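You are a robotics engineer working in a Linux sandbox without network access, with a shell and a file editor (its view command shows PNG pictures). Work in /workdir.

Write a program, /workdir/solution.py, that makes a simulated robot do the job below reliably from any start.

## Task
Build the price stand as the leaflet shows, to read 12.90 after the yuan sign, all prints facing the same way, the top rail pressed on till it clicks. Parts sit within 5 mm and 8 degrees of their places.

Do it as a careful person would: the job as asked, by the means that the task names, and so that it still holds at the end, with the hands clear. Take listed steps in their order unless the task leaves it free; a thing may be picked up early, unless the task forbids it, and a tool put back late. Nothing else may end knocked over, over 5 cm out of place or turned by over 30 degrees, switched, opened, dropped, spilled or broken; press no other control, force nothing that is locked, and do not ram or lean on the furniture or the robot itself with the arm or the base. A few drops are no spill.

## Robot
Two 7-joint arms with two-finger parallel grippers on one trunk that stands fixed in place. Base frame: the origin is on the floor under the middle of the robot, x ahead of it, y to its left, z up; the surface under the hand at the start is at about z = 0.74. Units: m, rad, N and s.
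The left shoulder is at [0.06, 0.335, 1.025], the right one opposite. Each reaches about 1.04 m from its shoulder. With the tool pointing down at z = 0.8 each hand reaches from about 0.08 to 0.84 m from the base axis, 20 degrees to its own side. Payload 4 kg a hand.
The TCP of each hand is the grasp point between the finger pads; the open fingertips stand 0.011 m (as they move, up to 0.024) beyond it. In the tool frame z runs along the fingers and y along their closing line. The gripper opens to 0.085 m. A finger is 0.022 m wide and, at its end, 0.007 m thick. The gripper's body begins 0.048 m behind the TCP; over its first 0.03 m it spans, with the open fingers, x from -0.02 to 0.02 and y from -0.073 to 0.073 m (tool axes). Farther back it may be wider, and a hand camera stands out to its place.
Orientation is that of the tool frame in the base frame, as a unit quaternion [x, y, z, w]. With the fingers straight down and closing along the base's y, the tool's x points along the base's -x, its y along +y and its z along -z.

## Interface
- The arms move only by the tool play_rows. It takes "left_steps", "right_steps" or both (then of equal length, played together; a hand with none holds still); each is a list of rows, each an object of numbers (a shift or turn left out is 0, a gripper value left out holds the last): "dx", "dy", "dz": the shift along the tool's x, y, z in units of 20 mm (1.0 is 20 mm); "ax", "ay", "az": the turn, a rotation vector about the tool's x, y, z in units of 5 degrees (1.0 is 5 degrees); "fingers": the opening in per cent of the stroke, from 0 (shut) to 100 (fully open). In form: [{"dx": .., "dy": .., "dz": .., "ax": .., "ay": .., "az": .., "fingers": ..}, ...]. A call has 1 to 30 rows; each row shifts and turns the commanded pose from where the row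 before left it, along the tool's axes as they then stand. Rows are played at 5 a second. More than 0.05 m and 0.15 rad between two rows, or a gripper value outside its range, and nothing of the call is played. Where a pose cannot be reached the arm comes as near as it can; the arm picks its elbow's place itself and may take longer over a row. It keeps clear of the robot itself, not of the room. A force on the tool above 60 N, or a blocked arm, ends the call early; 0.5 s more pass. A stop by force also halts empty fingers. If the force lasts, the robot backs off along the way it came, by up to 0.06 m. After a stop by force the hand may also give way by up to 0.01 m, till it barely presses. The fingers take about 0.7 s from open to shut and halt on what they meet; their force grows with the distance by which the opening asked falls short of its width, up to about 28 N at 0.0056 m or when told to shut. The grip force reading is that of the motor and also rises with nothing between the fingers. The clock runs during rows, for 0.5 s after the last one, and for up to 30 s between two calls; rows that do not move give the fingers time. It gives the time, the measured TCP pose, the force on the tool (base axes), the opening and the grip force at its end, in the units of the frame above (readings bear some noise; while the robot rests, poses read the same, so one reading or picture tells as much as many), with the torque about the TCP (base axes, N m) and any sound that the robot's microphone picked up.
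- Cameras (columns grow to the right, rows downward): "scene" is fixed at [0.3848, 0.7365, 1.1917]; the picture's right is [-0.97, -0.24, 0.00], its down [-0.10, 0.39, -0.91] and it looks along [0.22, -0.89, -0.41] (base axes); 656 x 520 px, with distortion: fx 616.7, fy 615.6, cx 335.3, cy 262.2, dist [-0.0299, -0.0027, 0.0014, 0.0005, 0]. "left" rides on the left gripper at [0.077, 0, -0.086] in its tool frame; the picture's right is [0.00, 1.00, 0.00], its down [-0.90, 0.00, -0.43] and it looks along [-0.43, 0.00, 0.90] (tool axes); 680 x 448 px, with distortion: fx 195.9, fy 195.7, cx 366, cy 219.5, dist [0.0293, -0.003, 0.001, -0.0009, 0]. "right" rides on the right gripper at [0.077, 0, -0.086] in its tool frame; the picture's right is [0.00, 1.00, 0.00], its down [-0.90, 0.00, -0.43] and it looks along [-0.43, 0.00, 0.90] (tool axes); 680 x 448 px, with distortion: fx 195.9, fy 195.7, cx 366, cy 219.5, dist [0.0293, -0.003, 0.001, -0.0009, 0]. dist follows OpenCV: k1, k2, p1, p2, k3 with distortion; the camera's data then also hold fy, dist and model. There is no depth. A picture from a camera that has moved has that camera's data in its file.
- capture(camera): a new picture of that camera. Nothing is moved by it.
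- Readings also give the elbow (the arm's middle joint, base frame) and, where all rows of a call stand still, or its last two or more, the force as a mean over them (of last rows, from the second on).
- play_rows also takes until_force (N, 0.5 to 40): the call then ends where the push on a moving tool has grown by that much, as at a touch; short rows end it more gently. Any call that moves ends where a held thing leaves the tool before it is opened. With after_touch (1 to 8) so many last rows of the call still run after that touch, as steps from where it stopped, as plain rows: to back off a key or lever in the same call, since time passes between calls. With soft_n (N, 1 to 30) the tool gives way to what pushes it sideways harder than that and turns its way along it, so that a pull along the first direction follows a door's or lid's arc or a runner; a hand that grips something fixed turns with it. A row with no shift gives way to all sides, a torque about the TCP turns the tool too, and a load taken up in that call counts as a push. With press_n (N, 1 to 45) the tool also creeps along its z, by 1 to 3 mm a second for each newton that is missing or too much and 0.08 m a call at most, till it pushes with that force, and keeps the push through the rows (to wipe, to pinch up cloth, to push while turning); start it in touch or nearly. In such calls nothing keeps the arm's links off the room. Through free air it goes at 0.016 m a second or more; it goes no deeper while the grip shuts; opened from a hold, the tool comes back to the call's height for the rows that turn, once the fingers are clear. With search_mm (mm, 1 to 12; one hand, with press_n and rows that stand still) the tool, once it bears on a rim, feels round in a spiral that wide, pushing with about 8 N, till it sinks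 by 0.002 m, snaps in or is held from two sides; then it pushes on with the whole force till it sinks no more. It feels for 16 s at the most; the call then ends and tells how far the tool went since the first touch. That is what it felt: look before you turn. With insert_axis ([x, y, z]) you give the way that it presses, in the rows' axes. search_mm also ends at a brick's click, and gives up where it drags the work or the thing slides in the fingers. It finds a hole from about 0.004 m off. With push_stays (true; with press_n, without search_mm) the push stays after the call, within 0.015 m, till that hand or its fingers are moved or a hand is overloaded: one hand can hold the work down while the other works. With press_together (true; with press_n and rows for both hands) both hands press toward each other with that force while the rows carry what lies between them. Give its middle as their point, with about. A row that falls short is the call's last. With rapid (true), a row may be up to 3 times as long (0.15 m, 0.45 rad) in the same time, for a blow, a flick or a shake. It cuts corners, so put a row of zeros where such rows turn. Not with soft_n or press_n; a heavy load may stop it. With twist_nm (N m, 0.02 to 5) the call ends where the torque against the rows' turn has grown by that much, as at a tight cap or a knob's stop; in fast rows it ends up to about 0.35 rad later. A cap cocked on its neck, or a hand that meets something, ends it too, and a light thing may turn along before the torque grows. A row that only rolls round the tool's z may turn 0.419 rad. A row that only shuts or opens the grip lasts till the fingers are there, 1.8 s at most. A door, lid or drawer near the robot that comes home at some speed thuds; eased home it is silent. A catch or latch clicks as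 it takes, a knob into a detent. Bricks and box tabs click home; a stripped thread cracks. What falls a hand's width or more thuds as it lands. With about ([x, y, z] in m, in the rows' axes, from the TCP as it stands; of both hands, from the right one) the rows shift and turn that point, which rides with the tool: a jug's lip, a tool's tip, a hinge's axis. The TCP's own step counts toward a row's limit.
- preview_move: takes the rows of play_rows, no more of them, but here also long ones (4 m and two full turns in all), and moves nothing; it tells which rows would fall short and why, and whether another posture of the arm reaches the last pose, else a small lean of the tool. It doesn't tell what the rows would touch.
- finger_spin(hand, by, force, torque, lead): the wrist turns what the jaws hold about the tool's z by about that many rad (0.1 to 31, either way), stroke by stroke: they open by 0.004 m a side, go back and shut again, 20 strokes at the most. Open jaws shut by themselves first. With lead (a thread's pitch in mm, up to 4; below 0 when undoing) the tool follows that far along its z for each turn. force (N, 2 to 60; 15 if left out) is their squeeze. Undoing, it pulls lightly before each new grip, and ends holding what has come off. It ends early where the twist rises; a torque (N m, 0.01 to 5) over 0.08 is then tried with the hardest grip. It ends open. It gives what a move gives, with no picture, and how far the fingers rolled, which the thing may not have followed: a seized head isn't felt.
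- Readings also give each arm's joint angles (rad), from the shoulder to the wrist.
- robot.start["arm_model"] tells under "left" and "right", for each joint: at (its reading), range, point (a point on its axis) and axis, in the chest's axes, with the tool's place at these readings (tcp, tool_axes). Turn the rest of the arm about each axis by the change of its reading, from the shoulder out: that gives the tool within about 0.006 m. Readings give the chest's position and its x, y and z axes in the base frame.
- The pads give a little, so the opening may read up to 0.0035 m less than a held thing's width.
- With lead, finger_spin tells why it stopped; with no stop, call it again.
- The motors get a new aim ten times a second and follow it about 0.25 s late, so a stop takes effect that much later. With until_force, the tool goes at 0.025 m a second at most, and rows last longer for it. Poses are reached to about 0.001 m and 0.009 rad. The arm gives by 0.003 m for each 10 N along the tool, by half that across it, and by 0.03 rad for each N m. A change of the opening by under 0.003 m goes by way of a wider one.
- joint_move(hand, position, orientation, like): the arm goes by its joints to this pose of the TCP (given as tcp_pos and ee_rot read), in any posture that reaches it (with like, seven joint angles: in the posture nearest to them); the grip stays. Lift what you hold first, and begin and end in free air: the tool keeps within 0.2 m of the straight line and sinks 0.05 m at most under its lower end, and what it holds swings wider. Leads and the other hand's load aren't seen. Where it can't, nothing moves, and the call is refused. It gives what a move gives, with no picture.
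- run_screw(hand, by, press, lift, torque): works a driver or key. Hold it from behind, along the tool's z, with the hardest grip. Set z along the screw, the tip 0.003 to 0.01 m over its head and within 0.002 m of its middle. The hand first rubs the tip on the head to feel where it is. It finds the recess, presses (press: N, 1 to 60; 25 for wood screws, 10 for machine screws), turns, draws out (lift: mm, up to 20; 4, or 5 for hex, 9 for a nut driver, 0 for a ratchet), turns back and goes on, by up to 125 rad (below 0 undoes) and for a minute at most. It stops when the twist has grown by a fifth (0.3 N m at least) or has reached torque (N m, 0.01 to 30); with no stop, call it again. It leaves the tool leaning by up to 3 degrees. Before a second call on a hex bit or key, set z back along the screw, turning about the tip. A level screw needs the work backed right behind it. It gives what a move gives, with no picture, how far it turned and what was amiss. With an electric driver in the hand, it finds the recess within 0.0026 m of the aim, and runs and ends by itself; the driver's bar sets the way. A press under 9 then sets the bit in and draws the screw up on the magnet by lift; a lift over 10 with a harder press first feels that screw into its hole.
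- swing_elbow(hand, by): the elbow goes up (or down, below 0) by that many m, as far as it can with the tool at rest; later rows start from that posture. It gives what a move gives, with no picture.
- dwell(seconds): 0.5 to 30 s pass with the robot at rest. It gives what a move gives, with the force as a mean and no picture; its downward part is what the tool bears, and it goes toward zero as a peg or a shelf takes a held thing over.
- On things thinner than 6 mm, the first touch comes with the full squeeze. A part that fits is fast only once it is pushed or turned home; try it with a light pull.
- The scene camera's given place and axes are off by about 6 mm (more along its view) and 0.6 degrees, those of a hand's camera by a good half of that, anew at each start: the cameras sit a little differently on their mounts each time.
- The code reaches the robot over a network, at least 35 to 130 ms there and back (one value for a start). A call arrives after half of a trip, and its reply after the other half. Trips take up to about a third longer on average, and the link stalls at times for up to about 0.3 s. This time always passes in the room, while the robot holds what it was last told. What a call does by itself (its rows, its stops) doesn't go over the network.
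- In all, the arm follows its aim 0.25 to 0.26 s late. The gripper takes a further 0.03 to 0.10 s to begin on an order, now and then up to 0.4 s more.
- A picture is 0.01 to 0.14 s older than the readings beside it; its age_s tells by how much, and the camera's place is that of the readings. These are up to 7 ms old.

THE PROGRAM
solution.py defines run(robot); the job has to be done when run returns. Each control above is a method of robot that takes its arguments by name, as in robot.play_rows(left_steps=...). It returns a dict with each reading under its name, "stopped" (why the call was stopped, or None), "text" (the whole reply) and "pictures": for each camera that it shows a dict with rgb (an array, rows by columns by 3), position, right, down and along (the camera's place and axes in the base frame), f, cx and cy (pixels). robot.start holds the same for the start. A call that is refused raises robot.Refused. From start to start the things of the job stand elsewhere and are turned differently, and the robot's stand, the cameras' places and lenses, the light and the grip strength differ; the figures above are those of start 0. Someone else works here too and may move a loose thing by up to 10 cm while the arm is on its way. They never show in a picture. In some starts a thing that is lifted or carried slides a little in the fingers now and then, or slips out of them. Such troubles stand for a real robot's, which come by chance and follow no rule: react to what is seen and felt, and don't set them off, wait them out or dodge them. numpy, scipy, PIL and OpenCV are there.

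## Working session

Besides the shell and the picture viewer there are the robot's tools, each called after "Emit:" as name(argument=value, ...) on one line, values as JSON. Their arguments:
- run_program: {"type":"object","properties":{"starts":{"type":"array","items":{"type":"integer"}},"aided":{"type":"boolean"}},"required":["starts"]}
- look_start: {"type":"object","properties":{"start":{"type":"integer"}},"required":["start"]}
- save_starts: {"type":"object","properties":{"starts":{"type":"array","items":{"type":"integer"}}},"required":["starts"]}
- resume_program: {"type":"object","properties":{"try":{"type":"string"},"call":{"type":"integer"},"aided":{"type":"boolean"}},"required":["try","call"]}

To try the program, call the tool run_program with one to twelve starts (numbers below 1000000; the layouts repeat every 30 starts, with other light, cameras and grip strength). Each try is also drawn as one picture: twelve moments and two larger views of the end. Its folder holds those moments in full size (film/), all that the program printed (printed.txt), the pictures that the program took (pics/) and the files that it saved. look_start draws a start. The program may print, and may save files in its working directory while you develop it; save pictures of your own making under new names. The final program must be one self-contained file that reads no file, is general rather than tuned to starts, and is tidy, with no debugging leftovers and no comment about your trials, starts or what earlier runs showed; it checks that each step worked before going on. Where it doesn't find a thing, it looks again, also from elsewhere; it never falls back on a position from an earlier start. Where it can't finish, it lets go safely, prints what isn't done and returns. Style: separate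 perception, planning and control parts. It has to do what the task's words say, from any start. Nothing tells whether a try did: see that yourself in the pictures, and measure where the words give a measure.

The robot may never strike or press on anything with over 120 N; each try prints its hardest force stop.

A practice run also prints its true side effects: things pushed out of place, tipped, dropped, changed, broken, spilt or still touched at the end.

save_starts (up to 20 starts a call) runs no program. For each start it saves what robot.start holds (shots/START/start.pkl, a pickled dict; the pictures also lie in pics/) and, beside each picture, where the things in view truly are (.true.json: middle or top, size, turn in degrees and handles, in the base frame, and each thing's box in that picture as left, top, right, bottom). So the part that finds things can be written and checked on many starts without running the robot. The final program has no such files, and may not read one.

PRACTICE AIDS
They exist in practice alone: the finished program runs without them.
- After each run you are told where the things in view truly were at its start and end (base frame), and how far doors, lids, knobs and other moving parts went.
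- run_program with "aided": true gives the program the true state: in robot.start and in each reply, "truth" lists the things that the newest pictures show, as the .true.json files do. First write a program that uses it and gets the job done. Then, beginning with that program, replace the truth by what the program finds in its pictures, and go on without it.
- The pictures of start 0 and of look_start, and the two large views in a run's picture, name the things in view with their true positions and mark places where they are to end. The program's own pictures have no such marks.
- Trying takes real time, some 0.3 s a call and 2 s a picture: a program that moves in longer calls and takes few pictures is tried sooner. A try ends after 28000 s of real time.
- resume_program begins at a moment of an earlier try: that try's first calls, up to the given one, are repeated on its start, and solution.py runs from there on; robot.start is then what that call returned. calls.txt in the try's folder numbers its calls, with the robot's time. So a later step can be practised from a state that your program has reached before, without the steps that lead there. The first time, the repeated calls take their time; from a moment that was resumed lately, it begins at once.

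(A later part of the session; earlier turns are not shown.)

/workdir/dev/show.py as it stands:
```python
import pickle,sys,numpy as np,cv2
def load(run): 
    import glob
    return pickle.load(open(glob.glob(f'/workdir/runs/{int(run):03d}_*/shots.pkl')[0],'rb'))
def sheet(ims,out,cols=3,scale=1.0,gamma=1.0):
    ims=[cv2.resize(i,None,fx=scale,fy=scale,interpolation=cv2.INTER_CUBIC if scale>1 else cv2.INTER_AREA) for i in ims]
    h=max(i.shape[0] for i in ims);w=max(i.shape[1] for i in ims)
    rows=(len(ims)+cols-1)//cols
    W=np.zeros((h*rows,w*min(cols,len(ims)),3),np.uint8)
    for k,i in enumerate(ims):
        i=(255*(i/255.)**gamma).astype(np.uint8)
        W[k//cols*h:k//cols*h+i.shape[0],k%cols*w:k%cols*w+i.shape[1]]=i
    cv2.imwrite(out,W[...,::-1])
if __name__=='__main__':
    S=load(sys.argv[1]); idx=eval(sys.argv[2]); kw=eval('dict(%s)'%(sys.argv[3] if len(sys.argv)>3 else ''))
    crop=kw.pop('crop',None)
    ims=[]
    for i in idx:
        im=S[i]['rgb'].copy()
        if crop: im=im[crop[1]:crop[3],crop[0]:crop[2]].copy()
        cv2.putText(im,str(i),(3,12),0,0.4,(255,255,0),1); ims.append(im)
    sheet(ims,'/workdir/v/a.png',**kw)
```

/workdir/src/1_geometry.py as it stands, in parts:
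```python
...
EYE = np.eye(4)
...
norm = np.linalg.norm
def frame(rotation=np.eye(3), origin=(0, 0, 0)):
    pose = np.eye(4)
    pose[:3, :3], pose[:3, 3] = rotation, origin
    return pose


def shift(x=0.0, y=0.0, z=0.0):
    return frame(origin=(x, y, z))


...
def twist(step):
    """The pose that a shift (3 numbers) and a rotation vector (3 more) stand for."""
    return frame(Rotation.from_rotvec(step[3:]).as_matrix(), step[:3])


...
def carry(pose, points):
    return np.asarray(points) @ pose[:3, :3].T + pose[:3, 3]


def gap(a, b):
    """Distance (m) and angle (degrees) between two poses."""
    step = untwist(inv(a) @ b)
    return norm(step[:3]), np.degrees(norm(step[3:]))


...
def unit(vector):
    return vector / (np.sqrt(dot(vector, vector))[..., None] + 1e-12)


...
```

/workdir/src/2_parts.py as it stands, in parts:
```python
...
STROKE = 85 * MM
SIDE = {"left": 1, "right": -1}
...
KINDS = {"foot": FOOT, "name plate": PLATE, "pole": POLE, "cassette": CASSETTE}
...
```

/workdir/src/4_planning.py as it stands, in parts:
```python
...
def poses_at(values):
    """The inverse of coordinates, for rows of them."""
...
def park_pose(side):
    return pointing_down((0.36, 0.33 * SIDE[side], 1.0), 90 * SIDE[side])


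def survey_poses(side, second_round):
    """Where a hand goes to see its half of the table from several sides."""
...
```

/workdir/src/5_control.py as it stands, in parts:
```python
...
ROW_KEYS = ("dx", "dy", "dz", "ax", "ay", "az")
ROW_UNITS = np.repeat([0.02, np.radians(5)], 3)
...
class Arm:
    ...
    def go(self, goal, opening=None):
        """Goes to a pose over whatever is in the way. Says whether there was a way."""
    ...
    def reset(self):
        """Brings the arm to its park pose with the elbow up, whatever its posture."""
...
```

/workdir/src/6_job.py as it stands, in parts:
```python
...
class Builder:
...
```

```bash
cd /workdir && sed -n '40,52p' runs/018_start245/calls.txt | cut -c1-300; ls runs/018_start245; head -c 1500 runs/018_start245/calls.txt; python3 - <<'E'
import pickle
s=pickle.load(open('/workdir/shots/0/start.pkl','rb'))
print(s.keys()); 
import pprint; pprint.pprint(s['arm_model']['right'],width=200)
E
```

```text
40 86.0 s play_rows
41 87.1 s play_rows
42 92.7 s play_rows
43 94.1 s play_rows
44 95.3 s play_rows
45 97.6 s play_rows
46 97.7 s capture
47 100.9 s play_rows
48 104.5 s play_rows
49 105.3 s play_rows
50 105.3 s capture
51 108.6 s play_rows
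52 109.4 s play_rows
calls.txt
film
film.png
log.txt
pics
printed.txt
shots.pkl
solution.py
1 3.4 s joint_move
2 6.7 s joint_move
3 9.9 s play_rows
4 10.8 s play_rows
5 10.9 s capture
6 12.4 s play_rows
7 12.5 s capture
8 15.7 s play_rows
9 16.6 s play_rows
10 16.6 s capture
11 19.8 s play_rows
12 20.5 s play_rows
13 20.6 s capture
14 23.7 s play_rows
15 25.0 s play_rows
16 25.1 s capture
17 27.5 s play_rows
18 30.8 s play_rows
19 31.7 s play_rows
20 31.8 s capture
21 33.3 s play_rows
22 33.4 s capture
23 36.6 s play_rows
24 37.3 s play_rows
25 37.4 s capture
26 40.5 s play_rows
27 41.3 s play_rows
28 41.3 s capture
29 44.5 s play_rows
30 45.7 s play_rows
31 45.7 s capture
32 76.2 s play_rows
33 79.2 s play_rows
34 80.2 s play_rows
35 80.2 s capture
36 81.1 s play_rows
37 82.0 s play_rows
38 83.0 s play_rows
39 84.0 s play_rows
40 86.0 s play_rows
41 87.1 s play_rows
42 92.7 s play_rows
43 94.1 s play_rows
44 95.3 s play_rows
45 97.6 s play_rows
46 97.7 s capture
47 100.9 s play_rows
48 104.5 s play_rows
49 105.3 s play_rows
50 105.3 s capture
51 108.6 s play_rows
52 109.4 s play_rows
53 109.4 s capture
54 113.5 s play_rows
55 115.0 s dwell
56 116.2 s play_rows
57 118.7 s joint_move
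58 121.9 s play_rows
59 123.2 s swing_elbow
60 124.8 s play_rows
61 125.6 s swing_elbow
62 128.8 s play_rows
63 131.7 s play_rows
64 131.8 s capture
65 132.8 s play_rows
66 133.8 s play_rows
67 135.7 s play_rows
68 136.9 s play_rows
69 138.4 s play_rows
70 138.5 s capture
71 139.7 s play_rows
72 142.6 s play_rows
73 145.4 s play_rows
74 146.2 s play_rows
75 146.2 s capture
76 146.3 s capdict_keys(['stopped', 'text', 'clock', 'left_tcp_pos', 'left_ee_rot', 'left_wrist_force', 'left_wrist_torque', 'left_gripper_width', 'left_finger_force', 'left_joint angles', 'left_elbow', 'right_tcp_pos', 'right_ee_rot', 'right_wrist_force', 'right_wrist_torque', 'right_gripper_width', 'right_finger_force', 'right_joint angles', 'right_elbow', 'chest position', 'chest axes', 'pictures', 'arm_model'])
{'at': [-0.49585, 0.52709, -1.1486, 1.43379, 0.47927, 1.48336, 2.50088],
 'axis': [[0.0, 0.0, 1.0], [0.4758, 0.8795, 0.0], [-0.4424, 0.2393, -0.8643], [-0.4985, 0.7355, 0.4588], [-0.799, -0.5952, 0.0861], [-0.5974, 0.8019, -0.0006], [-0.0014, -0.0003, 1.0]],
 'point': [[0.06, -0.33, -0.1284], [0.0574, -0.3347, 0.0], [0.1475, -0.3907, 0.1818], [0.2374, -0.4364, 0.3666], [0.4007, -0.3076, 0.3516], [0.4853, -0.2444, 0.3425], [0.4854, -0.2442, 0.175]],
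 'range': [[-3.05433, 3.05433], [-2.19911, 2.19911], [-3.05433, 3.05433], [0.03491, 2.53073], [-3.05433, 3.05433], [-2.04204, 2.04204], [-3.05433, 3.05433]],
 'slides': [False, False, False, False, False, False, False],
 'tcp': [0.4856, -0.2442, 0.033],
 'tool_axes': [[-1.0, 0.0003, -0.0014], [0.0003, 1.0, 0.0003], [0.0014, 0.0003, -1.0]]}
```

```bash
cd /workdir && cat > dev/fake.py <<'E'
# kinematic stand-in for the robot (no contacts, no pictures)
START=pickle.load(open('/workdir/shots/0/start.pkl','rb'))
class Chain:
    def __init__(s,m):
        s.at=np.array(m['at']); s.axis=unit(np.array(m['axis'])); s.point=np.array(m['point'])+[0,0,1.0247]; s.range=np.array(m['range'])
        U,_,W=np.linalg.svd(np.array(m['tool_axes']).T); s.tool=frame(U@W,np.array(m['tcp'])+[0,0,1.0247])
    def fk(s,q):
        T=EYE; A=[];Pn=[]
        R=Rotation.from_rotvec(s.axis*(q-s.at)[:,None]).as_matrix()
        for k in range(7):
            A.append(T[:3,:3]@s.axis[k]); Pn.append(carry(T,s.point[k])); T=T@frame(R[k],s.point[k]-R[k]@s.point[k])
        T=T@s.tool; A=np.array(A);Pn=np.array(Pn)
        return T,np.r_[np.cross(A,T[:3,3]-Pn).T,A.T],Pn[3]
    def ik(s,q,goal,n=3,w=np.ones(7)):
        for _ in range(n):
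            T,J,_=s.fk(q); e=np.r_[goal[:3,3]-T[:3,3],Rotation.from_matrix(goal[:3,:3]@T[:3,:3].T).as_rotvec()]
            Jw=J*w; q=np.clip(q+w*(Jw.T@np.linalg.solve(Jw@Jw.T+1e-5*np.eye(6),e)),*s.range.T)
        return q
class Fake:
    class Refused(Exception): pass
    def __init__(s):
        s.ch={h:Chain(START['arm_model'][h]) for h in SIDE}; s.q={h:s.ch[h].at.copy() for h in SIDE}; s.aim={h:s.ch[h].tool for h in SIDE}; s.w={h:.085 for h in SIDE}; s.t=0; s.min_elbow=0; s.held=lambda h:0; s.start=s.read()
    def read(s,text=''):
        r=dict(stopped=None,text=text,clock=s.t)
        for h in SIDE:
            T,_,e=s.ch[h].fk(s.q[h]); r|={h+'_tcp_pos':T[:3,3],h+'_ee_rot':Rotation.from_matrix(T[:3,:3]).as_quat(),h+'_gripper_width':s.w[h],h+'_joint angles':s.q[h].copy(),h+'_elbow':e.round(3),h+'_wrist_force':[0,0,0]}
        return r
    def play_rows(s,left_steps=None,right_steps=None,**k):
        for h,rows in (('left',left_steps),('right',right_steps)):
            for r in rows or []:
                st=np.array([r.get(x,0) for x in ROW_KEYS])*ROW_UNITS; assert norm(st[:3])<=.05 and norm(st[3:])<=.15
                if st.any():
                    s.q[h]=s.ch[h].ik(s.q[h],s.aim[h]@twist(st/2),1); s.aim[h]=s.aim[h]@twist(st); s.q[h]=s.ch[h].ik(s.q[h],s.aim[h],2)
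                    T,_,e=s.ch[h].fk(s.q[h]); s.min_elbow=min(s.min_elbow,e[1])
                    if gap(T,s.aim[h])[0]>.005 or gap(T,s.aim[h])[1]>2: s.aim[h]=T; return s.read(h+' hand out of reach')
                if 'fingers' in r: s.w[h]=r['fingers']*STROKE/100 or s.held(h)
                s.t+=.2
        s.t+=.6; return s.read()
    def joint_move(s,hand,position,orientation,like):
        s.aim[hand]=frame(Rotation.from_quat(orientation).as_matrix(),position); q=np.array(like,float)
        for _ in range(30): q=q+np.clip(s.ch[hand].ik(q,s.aim[hand],1)-q,-.2,.2)
        s.q[hand]=q; return s.read()
    def swing_elbow(s,hand,by):
        c=s.ch[hand]; z=c.fk(s.q[hand])[2][2]
        for _ in range(60):
            T,J,e=c.fk(s.q[hand]); n=np.linalg.svd(J)[2][-1]*.02
            q=max((s.q[hand]+n,s.q[hand]-n),key=lambda q:c.fk(q)[2][2]); q=c.ik(q,s.aim[hand],1)
            if c.fk(q)[2][2]<=e[2] or e[2]>z+by: break
            s.q[hand]=q
        return s.read()
    def dwell(s,seconds): return s.read()
E
cat > /tmp/a.py <<'E'
exec(open('/workdir/dev/lib.py').read()); exec(open('/workdir/dev/fake.py').read())
b=Builder(Fake())
for a in b.arms.values(): a.reset(); print(a.read('joint angles'),a.read('elbow'))
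a=b.arms['right']
for p in survey_poses('right',False)+[park_pose('right')]+survey_poses('right',True)+[park_pose('right')]:
    a.go(p); print(np.degrees(a.read('joint angles')[5:]).round(),a.read('elbow'))
E
python3 /tmp/a.py
```

```text
[-0.2933  0.0496 -0.3011  1.9698  0.0162  1.1246  1.5562] [0.077 0.341 1.445]
[-0.2932  0.0496 -0.3012  1.9698  0.0163  1.1246  1.5561] [ 0.077 -0.341  1.445]
[38. 93.] [ 0.177 -0.316  1.429]
[ 55. 118.] [ 0.302 -0.32   1.369]
[76. 61.] [ 0.338 -0.275  1.336]
[ 50. -18.] [ 0.209 -0.282  1.415]
[47. 76.] [ 0.25  -0.359  1.399]
[64. 89.] [ 0.077 -0.344  1.445]
[49. 89.] [ 0.137 -0.328  1.438]
[68. 83.] [ 0.314 -0.333  1.36 ]
[60. 49.] [ 0.134 -0.356  1.438]
[64. 89.] [ 0.077 -0.344  1.445]
```

```bash
cd /workdir && cat >> /tmp/a.py <<'E'
print('---')
R=b.rig.robot; b.scene.poses={n:shift(.7,.3,.7) for n in KINDS}
for c in [(562,-40,826,0,0,97),(451,-33,826,0,0,97),(481,-48,896,20,0,60),(350,14,815,-28,-48,180),(474,-26,898,-10,17,-150),(450,-249,932,70,0,-150)]:
    p=poses_at(np.array([c])/[1000,1000,1000,57.3,57.3,57.3])[0]; print(a.go(p),np.degrees(a.read('joint angles')[5:]).round(),a.read('elbow'),R.min_elbow)
print(R.ch['right'].fk(np.array([-0.871, .86, -.859, 1.894, -.487, .944, 1.114]))[2])
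E
python3 /tmp/a.py | tail -8; grep -n "elbow y" runs/018_start245/log.txt | grep right | cut -c1-150| tail -12
```

```text
---
True [  58. -107.] [ 0.322 -0.155  1.303] -0.36355829155972663
True [  47. -113.] [ 0.257 -0.153  1.352] -0.36355829155972663
True [  47. -121.] [ 0.253 -0.236  1.387] -0.36355829155972663
True [  54. -109.] [0.016 0.019 1.256] -0.36355829155972663
True [90. -9.] [ 0.339 -0.167  1.294] -0.36355829155972663
True [85. 97.] [ 0.326 -0.472  1.319] -0.6015642766169087
[ 0.2575 -0.5765  1.3029]
10:  31.7    go right [ 500. -200.  950.   -8.  -29.  -15.] j67 [39. 90.] plan [  0.39  32.55 100.84] elbow y -0.3264
11:  33.3    go right [ 630. -170.  950.   -5.  -19.  -15.] j67 [ 57. 116.] plan [  0.55  48.53 133.54] elbow y -0.3364
12:  37.3    go right [ 600. -120.  950.   -0.   -0.  -90.] j67 [76. 58.] plan [ 0.63 74.94 68.29] elbow y -0.2895
13:  41.3    go right [ 520. -200.  950.    0.  -10. -180.] j67 [ 50. -21.] plan [  0.49  49.91 -20.77] elbow y -0.2911
14:  45.7    go right [470. -80. 950.  25.   0. -90.] j67 [46. 71.] plan [ 0.48 51.85 91.84] elbow y -0.3755
37:  80.2      go right [562. -40. 826.   0.  -0.  97.] j67 [ 60. -99.] plan [   0.59   57.84 -113.73] elbow y -0.1166
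44:  97.6      go right [481. -48. 896.  20.  -0.  60.] j67 [  52. -112.] plan [   0.49   45.48 -125.57] elbow y -0.1972
45: 105.3      go right [350.  14. 815. -28. -48. 180.] j67 [  58. -115.] plan [   0.48   67.84 -123.16] elbow y 0.0118
46: 109.4      go right [ 474.  -26.  898.  -10.   17. -150.] j67 [ 90. -12.] plan [ 0.64 90.64 -5.25] elbow y -0.1794
59: 125.6      go right [ 450. -249.  932.   70.    0. -150.] j67 [80. 94.] plan [ 0.44 83.54 96.71] elbow y -0.5038
155: 384.9    go right [ 360. -330. 1000.   -0.   -0.  -90.] j67 [64. 90.] plan [ 0.41 64.37 89.05] elbow y -0.3419
```

```bash
cd /workdir && wc -l src/* dev/*.py && cat src/1_geometry* src/2_parts*
```

```text
   174 src/1_geometry.py
   292 src/2_parts.py
   539 src/3_perception.py
   349 src/4_planning.py
   230 src/5_control.py
   328 src/6_job.py
    11 dev/ba.py
    58 dev/c0.py
    33 dev/e1.py
    34 dev/e2.py
    43 dev/e3.py
    58 dev/e4.py
    25 dev/e5.py
    34 dev/e6.py
    73 dev/e7.py
    35 dev/e8.py
     5 dev/ed.py
    51 dev/fake.py
    80 dev/fit0.py
    52 dev/fit1.py
   100 dev/hooks.py
    47 dev/lib.py
    43 dev/mini.py
    10 dev/o1.py
    17 dev/o2.py
    70 dev/p_geom.py
     9 dev/p_head.py
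     4 dev/r0.py
    22 dev/show.py
    16 dev/sum1.py
    12 dev/t1.py
     8 dev/t2.py
    12 dev/t3.py
    15 dev/t4.py
    12 dev/t5.py
    10 dev/truths.py
    35 dev/vis0.py
     6 dev/x_survey.py
  2952 total
"""Builds the price stand: foot, name plate, pole, cassette, five tiles, top rail, star.

The file has five parts: geometry, a description of the parts and the hands, perception,
planning and control. The job itself, which ties them together, comes last.
"""

import itertools
from contextlib import suppress
from dataclasses import dataclass, replace
from functools import cached_property, lru_cache

import cv2
import numpy as np
from scipy.optimize import linear_sum_assignment
from scipy.spatial.transform import Rotation

# ======================================================================================
# Geometry
# ======================================================================================

MM = 1e-3
EYE = np.eye(4)
X, Y, Z = np.eye(3)
inv = np.linalg.inv
norm = np.linalg.norm


def frame(rotation=np.eye(3), origin=(0, 0, 0)):
    pose = np.eye(4)
    pose[:3, :3], pose[:3, 3] = rotation, origin
    return pose


def shift(x=0.0, y=0.0, z=0.0):
    return frame(origin=(x, y, z))


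def turn(axis, degrees):
    return frame(Rotation.from_euler(axis, degrees, degrees=True).as_matrix())


def twist(step):
    """The pose that a shift (3 numbers) and a rotation vector (3 more) stand for."""
    return frame(Rotation.from_rotvec(step[3:]).as_matrix(), step[:3])


def untwist(pose):
    return np.r_[pose[:3, 3], Rotation.from_matrix(pose[:3, :3]).as_rotvec()]


def about(point, pose):
    """The same motion as pose, but round a point instead of the origin."""
    return shift(*point) @ pose @ shift(*-np.asarray(point))


def carry(pose, points):
    return np.asarray(points) @ pose[:3, :3].T + pose[:3, 3]


def gap(a, b):
    """Distance (m) and angle (degrees) between two poses."""
    step = untwist(inv(a) @ b)
    return norm(step[:3]), np.degrees(norm(step[3:]))


def heading(vector):
    return np.degrees(np.arctan2(vector[1], vector[0]))


def compass(degrees):
    return np.array([np.cos(np.radians(degrees)), np.sin(np.radians(degrees)), 0.0])


def wrap(degrees):
    return (degrees + 180) % 360 - 180


def unit(vector):
    return vector / (np.sqrt(dot(vector, vector))[..., None] + 1e-12)


def dot(a, b):
    return np.einsum("...i,...i", a, b)


def spread(rows, count):
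    """At most count of the rows, evenly picked."""
    return rows[np.linspace(0, len(rows) - 1, min(count, len(rows))).astype(int)]


def pointing_down(point, yaw, pitch=0.0):
    """A tool pose whose camera heads along yaw and whose fingers lean that way by pitch."""
    return shift(*point) @ turn("z", yaw) @ turn("y", 180 - pitch)


def prism(corners, y0, y1):
    """The 8 corners (m) of a convex quadrilateral in x and z (mm), drawn out along y."""
    return np.array([[x, y, z] for y in (y0, y1) for x, z in corners]) * MM


def box(x0, x1, y0, y1, z0, z1):
    return prism([(x0, z0), (x1, z0), (x1, z1), (x0, z1)], y0, y1)


def first_hit(planes, origin, rays):
    """For each ray, the multiple of it at which it first enters one of some convex solids."""
    slope = planes[..., :3] @ rays.T + 1e-12
    steps = -(planes[..., :3] @ origin + planes[..., 3])[..., None] / slope
    enter = np.where(slope < 0, steps, -np.inf).max(1)
    leave = np.where(slope > 0, steps, np.inf).min(1)
    return np.where((enter < leave) & (enter > 0), enter, np.inf).min(0)


class Body:
    """A rigid shape made of convex solids, with points along its outer edges."""

    FACES = np.array(
        [(0, 1, 2, 3), (4, 5, 6, 7), (0, 1, 5, 4), (1, 2, 6, 5), (2, 3, 7, 6), (3, 0, 4, 7)]
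    )

    def __init__(self, solids, spacing=2.5 * MM):
        self.corners = np.array(solids)
        a, b, c, _ = self.corners[:, self.FACES].transpose(2, 0, 1, 3)
        normals = unit(np.cross(b - a, c - a) / MM**2)
        normals *= np.sign(dot(normals, a - self.corners.mean(1, keepdims=True)))[..., None]
        self.planes = np.concatenate([normals, -dot(normals, a)[..., None]], axis=2)
        self.low, self.high = self.corners.min((0, 1)), self.corners.max((0, 1))
        self.middle, self.radius = (self.low + self.high) / 2, norm(self.high - self.low) / 2
        self._sample_edges(normals, spacing)

    def _sample_edges(self, normals, spacing):
        """Sets points on the edges, the edges' directions and their two faces' normals."""
        rows = []
        for i, j in itertools.combinations(range(6), 2):
            shared = np.intersect1d(self.FACES[i], self.FACES[j])
            for corners, faces in zip(self.corners, normals) if len(shared) else ():
                a, b = corners[shared]
                count = int(np.ceil(norm(b - a) / spacing))
                for share in (np.arange(count) + 0.5) / count:
                    rows.append((a + share * (b - a), unit(b - a), faces[i], faces[j]))
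        points, _, one, two = np.array(rows).transpose(1, 0, 2)
        outer = np.ones(len(points), bool)
        for way in (one - two, two - one, one + two):
            outer &= self.distance(points + 0.1 * MM * way) > 0
        self.points, self.along, self.one, self.two = np.array(rows)[outer].transpose(1, 0, 2)

    def distance(self, points):
        """How far points are from the body at least; below zero inside it."""
        return (self.planes[..., :3] @ points.T + self.planes[..., 3:]).max(1).min(0)

    @cached_property
    def lattices(self):
        """For each solid, points along its edges and diagonals."""
        i, j = np.triu_indices(8, 1)
        a, b = self.corners[:, i], self.corners[:, j]
        return np.concatenate([self.corners, (2 * a + b) / 3, (a + 2 * b) / 3], axis=1)

    def planes_at(self, pose):
        return self.planes @ inv(pose)


def clearance(a, pose_a, b, pose_b, enough=0.04):
    """The gap between two bodies, as far as it is less than enough."""
    least = enough
    for one, two, relative in ((a, b, inv(pose_b) @ pose_a), (b, a, inv(pose_a) @ pose_b)):
        if norm(carry(relative, one.middle) - two.middle) > one.radius + two.radius + enough:
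            break
        points = carry(relative, one.points)
        points = points[((points > two.low - enough) & (points < two.high + enough)).all(1)]
        if len(points):
            least = min(least, two.distance(points).min())
    return least


# ======================================================================================
# The parts and the hands
#
# A part's axes: x to the reader's right, y to the back, z up; the origin is under its middle.
# ======================================================================================

TABLE = 0.74
RACK = TABLE + 6 * MM
STROKE = 85 * MM
SIDE = {"left": 1, "right": -1}
MOUNT = shift(0.077, 0, -0.086) @ turn("y", -25.47) @ turn("z", 90)


def finger_reach(opening):
    """How far the fingertips stand beyond the TCP."""
    return (11 + 13.3 * np.sqrt(max(0.0, 1 - (opening / STROKE) ** 2))) * MM


def hand_body(opening):
    return _hand_body(round(opening / MM))


@lru_cache(None)
def _hand_body(opening):
    half, tip = opening / 2, finger_reach(opening * MM) / MM
    solids = [
        box(-38, 38, -38, 38, -140, -62),
        box(40, 100, -25, 25, -125, -70),
        box(-60, -38, -15, 15, -150, -100),
        box(-48, 80, -48, 48, -200, -140),
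        box(-48, 48, -48, 48, -330, -200),
    ]
    finger = [
        (11, half, half + 7.5, tip - 12, tip),
        (11, half, half + 14, tip - 38, tip - 12),
        (20, half, half + 30, tip - 58, tip - 36),
        (20, min(half, 15), half + 45, tip - 75, tip - 50),
        (20, 15, 64 + half / 4, -100, tip - 75),
    ]
    for (x, y0, y1, z0, z1), side in itertools.product(finger, (1, -1)):
        solids.append(box(-x, x, side * y0, side * y1, z0, z1))
    return Body(solids, spacing=6 * MM)


@dataclass(frozen=True, eq=False)
class Grip:
    pose: np.ndarray  # of the tool, in the part's axes
    width: float
    cost: float


def grips(tips, toward, closing, width, lean=0, cost=0.0):
    """The two grips with the fingertips at a point of the part (mm), which differ in the
    camera's side. The fingers point toward a direction, leant round the closing axis."""
    z = Rotation.from_rotvec(closing * np.radians(lean)).apply(toward)
    back = shift(z=-finger_reach(width * MM))
    poses = [frame(np.c_[np.cross(y, z), y, z], np.array(tips) * MM) for y in (closing, -closing)]
    return [Grip(pose @ back, width * MM, cost) for pose in poses]


def edge_grips(x, z, thickness, closing, width):
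    """Grips on two edges of a flat part, from its front and from its back."""
    tips = [(way, (x, way * (thickness / 2 - 0.7), z)) for way in (1, -1)]
    return [grip for way, point in tips for grip in grips(point, way * Y, closing, width)]


class Print:
    """Pen strokes (mm) on a face, whose normal is the -y of its pose."""

    def __init__(self, face, area, strokes, pen, look, contrast):
        x0, x1, z0, z1 = area
        step = pen / 3
        grid = np.mgrid[x0:x1:step, z0:z1:step].reshape(2, -1).T
        away = np.full(len(grid), np.inf)
        for stroke in map(np.array, strokes):
            for a, b in zip(stroke, stroke[1:]):
                share = np.clip((grid - a) @ (b - a) / dot(b - a, b - a), 0, 1)
                away = np.minimum(away, norm(grid - a - share[:, None] * (b - a), axis=1))
        self.ink = contrast * np.clip(1.25 - 1.5 * away / pen, 0, 1)
        self.points = carry(face, np.insert(grid, 1, 0, axis=1) * MM)
        self.normal, self.look = -face[:3, 1], look


def arc(x, z, wide, high, start=0, end=360):
    angles = np.radians(np.linspace(start, end, 13))
    return list(zip(x + wide * np.cos(angles), z + high * np.sin(angles)))


FIGURES = {
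    "yuan": [[(-7.5, 12), (0, -1), (7.5, 12)], [(0, -1), (0, -11)]]
    + [[(-6.5, z), (6.5, z)] for z in (-1.2, -6.8)],
    "0": [arc(0, 0, 6.5, 11)],
    "1": [[(-6, 7), (1.2, 11.5), (1.2, -10.7)], [(-6, -10.7), (7.5, -10.7)]],
    "2": [arc(-3, 5.5, 6.2, 5.5, 165, -35) + [(-9.5, -10.7), (4.5, -10.7)], [(11, -13), (13, -13)]],
    "5": [[(6, 11), (-5.3, 11), (-6, 1)], arc(0, -4, 6.8, 7, 140, -160)],
    "7": [[(-6.5, 11), (7, 11), (0, -1), (-2.5, -11.5)]],
    "9": [arc(0, 4, 6.5, 7), arc(0, 0, 6.8, 11, 20, -145)],
}


def tile_prints(figure):
    """The large figure on a tile's front and the small one on its back."""
    large = FIGURES[figure]
    small = [np.array(stroke) * 0.33 for stroke in large]
    front = shift(0, -2.5 * MM, 31.5 * MM)
    back = shift(0, 2.5 * MM, 31 * MM) @ turn("z", 180)
    return (
        Print(front, (-14, 14.5, -14, 15), large, 4.0, "light", -0.6),
        Print(back, (-13, 13, -14, 14), small, 2.4, "light", -0.2),
    )


def cassette_body():
    solids = [
        box(-12.5, 12.5, -12.5, 12.5, 0, 29),
        box(-98.3, 98.3, -6.3, 7, 29, 36.5),
        box(-98.3, 98.3, 3.3, 7, 36.5, 78.5),
        box(-108.4, -98.3, -6.3, 6.3, 29, 99),
        box(98.3, 108.4, -6.3, 6.3, 29, 99),
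    ]
    for x in (-60, -20, 20, 60):
        solids.append(box(x - 5, x + 5, -6.3, -3.3, 36.5, 78.5))
        solids.append(box(x - 1.5, x + 1.5, -3.3, 3.3, 36.5, 78.5))
    return Body(solids)


def star_body():
    def rim(step, share):
        angle = step * np.pi / 14
        return share * 50 * np.cos(angle), 46 + share * 31 * np.sin(angle)

    points = [[(0, 46), rim(k - 1, 0.82), rim(k, 1), rim(k + 1, 0.82)] for k in range(0, 28, 2)]
    return Body([prism(point, -2, 2) for point in points] + [box(-15, 15, -2, 2, 0, 27)])


@dataclass(frozen=True, eq=False)
class Kind:
    body: Body
    look: str
    grips: list
    prints: tuple = ()
    twins: tuple = (EYE,)  # turns that leave the part the same
    floors: tuple = (RACK,)  # on which it may stand at first
    bevel: float = 0.5 * MM
    depth: float = 0.0  # how far it goes into its seat
    push: float = 5.0  # the force that seats it


def turned_over(body):
    """A body as it is, and turned by half round each of its axes."""
    middle = body.middle * Z
    return (EYE, *(about(middle, turn(axis, 180)) for axis in "zyx"))


FACE_UP = turn("x", -90)
POLE_BODY = Body([box(-8, 8, -8, 8, 0, 85)])

FOOT = Kind(
    body=Body(
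        [
            box(-90, 90, -60, 60, 0, 18),
            box(-14, 14, -2, 26, 18, 52),
            box(-66, 66, -48.5, -35.5, 18, 26),
        ]
    ),
    look="dark",
    grips=[
        grip
        for closing, lean in itertools.product((X, Y), (0, 15, -15, 30, -30))
        for grip in grips((0, 12, 23 + abs(lean) / 6), -Z, closing, 28, lean, abs(lean) / 30)
    ],
    prints=(
        Print(
            shift(z=24 * MM) @ FACE_UP,
            (-55, 55, -54, 54),
            [[(-60, -42), (60, -42)]],
            pen=10,
            look="dark",
            contrast=0.15,
        ),
    ),
    floors=(TABLE,),
    bevel=2.7 * MM,
)
PLATE = Kind(
    body=Body([box(-60, 60, -2, 2, 0, 36)]),
    look="light",
    grips=grips((0, 0, 15), -Z, Y, 4) + edge_grips(42, 18, 4, Z, 36) + edge_grips(-42, 18, 4, Z, 36),
    prints=(Print(shift(y=-2 * MM), (-54, 54, 10, 28), [[(-47, 18), (-24, 18)]], 16, "red", 0.3),),
    depth=8 * MM,
)
POLE = Kind(
    body=POLE_BODY,
    look="light",
    grips=grips((0, 0, 50), -Z, Y, 16) + grips((0, -1, 58), -Z, X, 16, lean=45, cost=1),
    twins=tuple(
        end @ turn("z", angle) for end in turned_over(POLE_BODY)[::2] for angle in (0, 90, 180, 270)
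    ),
    depth=34 * MM,
    push=10.0,
)
CASSETTE = Kind(
    body=cassette_body(),
    look="red",
    grips=grips((0, 5.2, 46), -Z, Y, 3.7)
    + grips((0, -9, 42), -Z, X, 50, lean=15, cost=1)
    + grips((0, -8, 45), -Z, X, 50, lean=25, cost=1.5)
    + grips((0, 1.5, 52), Y, X, 50)
    + edge_grips(0, 15, 18, X, 25),
    prints=(
        Print(
            shift(y=-5 * MM),
            (-90, 90, 42, 74),
            [[(x, 36), (x, 80)] for x in (-60, -20, 20, 60)],
            pen=10,
            look="light",
            contrast=0.1,
        ),
    ),
    floors=(RACK + MM,),
    depth=28.5 * MM,
    push=10.0,
)
RAIL = Kind(
    body=Body([box(-112, 112, -10, 10, 0, 11.5), box(-19, 19, -5.5, 5.5, 11.5, 24)]),
    look="red",
    grips=grips((0, 0, 2), -Z, Y, 20)
    + grips((0, 1, 17), -Z, X, 38, lean=25, cost=1)
    + grips((0, 1, 20), -Z, X, 38, lean=45, cost=1.5)
    + grips((42, 9, 5.7), Y, Z, 11.5),
    twins=(EYE, turn("z", 180)),
    floors=(TABLE, RACK),
    depth=7.5 * MM,
    push=15.0,
)
STAR = Kind(
    body=star_body(),
    look="vivid",
    grips=grips((0, 0, 44), -Z, Y, 4) + edge_grips(0, 8, 4, X, 30),
    prints=(Print(shift(y=-2 * MM), (-48, 49, 12, 76), [arc(0, 46, 31, 19)], 12, "red", 0.6),),
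    depth=12 * MM,
)
TILE = Kind(
    body=Body([box(-18, 18, -2.5, 2.5, 0, 62)]),
    look="yellow",
    grips=grips((0, 0, 45), -Z, Y, 5) + edge_grips(0, 31, 5, X, 36),
    depth=42 * MM,
)

PRICE = ("yuan", "1", "2", "9", "0")
TILES = {f"tile {figure}": replace(TILE, prints=tile_prints(figure)) for figure in FIGURES}
KINDS = {"foot": FOOT, "name plate": PLATE, "pole": POLE, "cassette": CASSETTE}
KINDS |= {"top rail": RAIL, "star": STAR, **TILES}

# The leaflet's steps: each part, the part that takes it, and its seat in that part's axes.
SEATS = {
    "name plate": ("foot", shift(0, -42 * MM, 18 * MM)),
    "pole": ("foot", shift(0, 12 * MM, 18 * MM)),
    "cassette": ("pole", shift(z=56.5 * MM)),
    **{
        f"tile {figure}": ("cassette", shift(40 * MM * slot, 0, 36.5 * MM))
        for slot, figure in enumerate(PRICE, -2)
    },
    "top rail": ("cassette", shift(z=91.5 * MM)),
    "star": ("top rail", shift(z=12 * MM)),
}

# The holders in which parts stand on the racks, in the part's axes.
HOLDERS = {
    "name plate": Body([box(-64, 64, -6, 6, 0, 9)]),
    "pole": Body([box(-12, 12, -12, 12, 0, 26)]),
    "star": Body([box(-19, 19, -6, 6, 0, 13)]),
    **dict.fromkeys(TILES, Body([box(-22, 22, -6.5, 6.5, 0, 13)])),
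}


def bench_fixtures(cassette, tiles):
    """The racks and what else stands round them, from where the cassette and tiles stand."""
    bench = shift(*cassette[:2, 3], TABLE)
    places = np.array([carry(inv(bench), tile[:3, 3]) for tile in tiles]) / MM
    (near, right, _), (far, left, _) = places.min(0), places.max(0)
    shapes = {
        "left rack": [box(-216, 31, -114, 111, -5, 6)],
        "right rack": [box(near - 27, far + 28, right - 46, left + 33, -5, 6)],
        "peg": [box(-8, 8, -8, 8, 0, 34)],
        "neighbours": [box(-200, 400, 180, 700, -5, 6), box(-190, 400, 195, 700, 0, 100)],
        "wall": [box(-700, 500, -1000, -835, -5, 900)],
        "leaflet": [box(35 + 23 * k, 300, -560, 100, -5, 45 + 45 * k) for k in range(6)],
    }
    return {name: (Body(solids, spacing=10 * MM), bench) for name, solids in shapes.items()}
```

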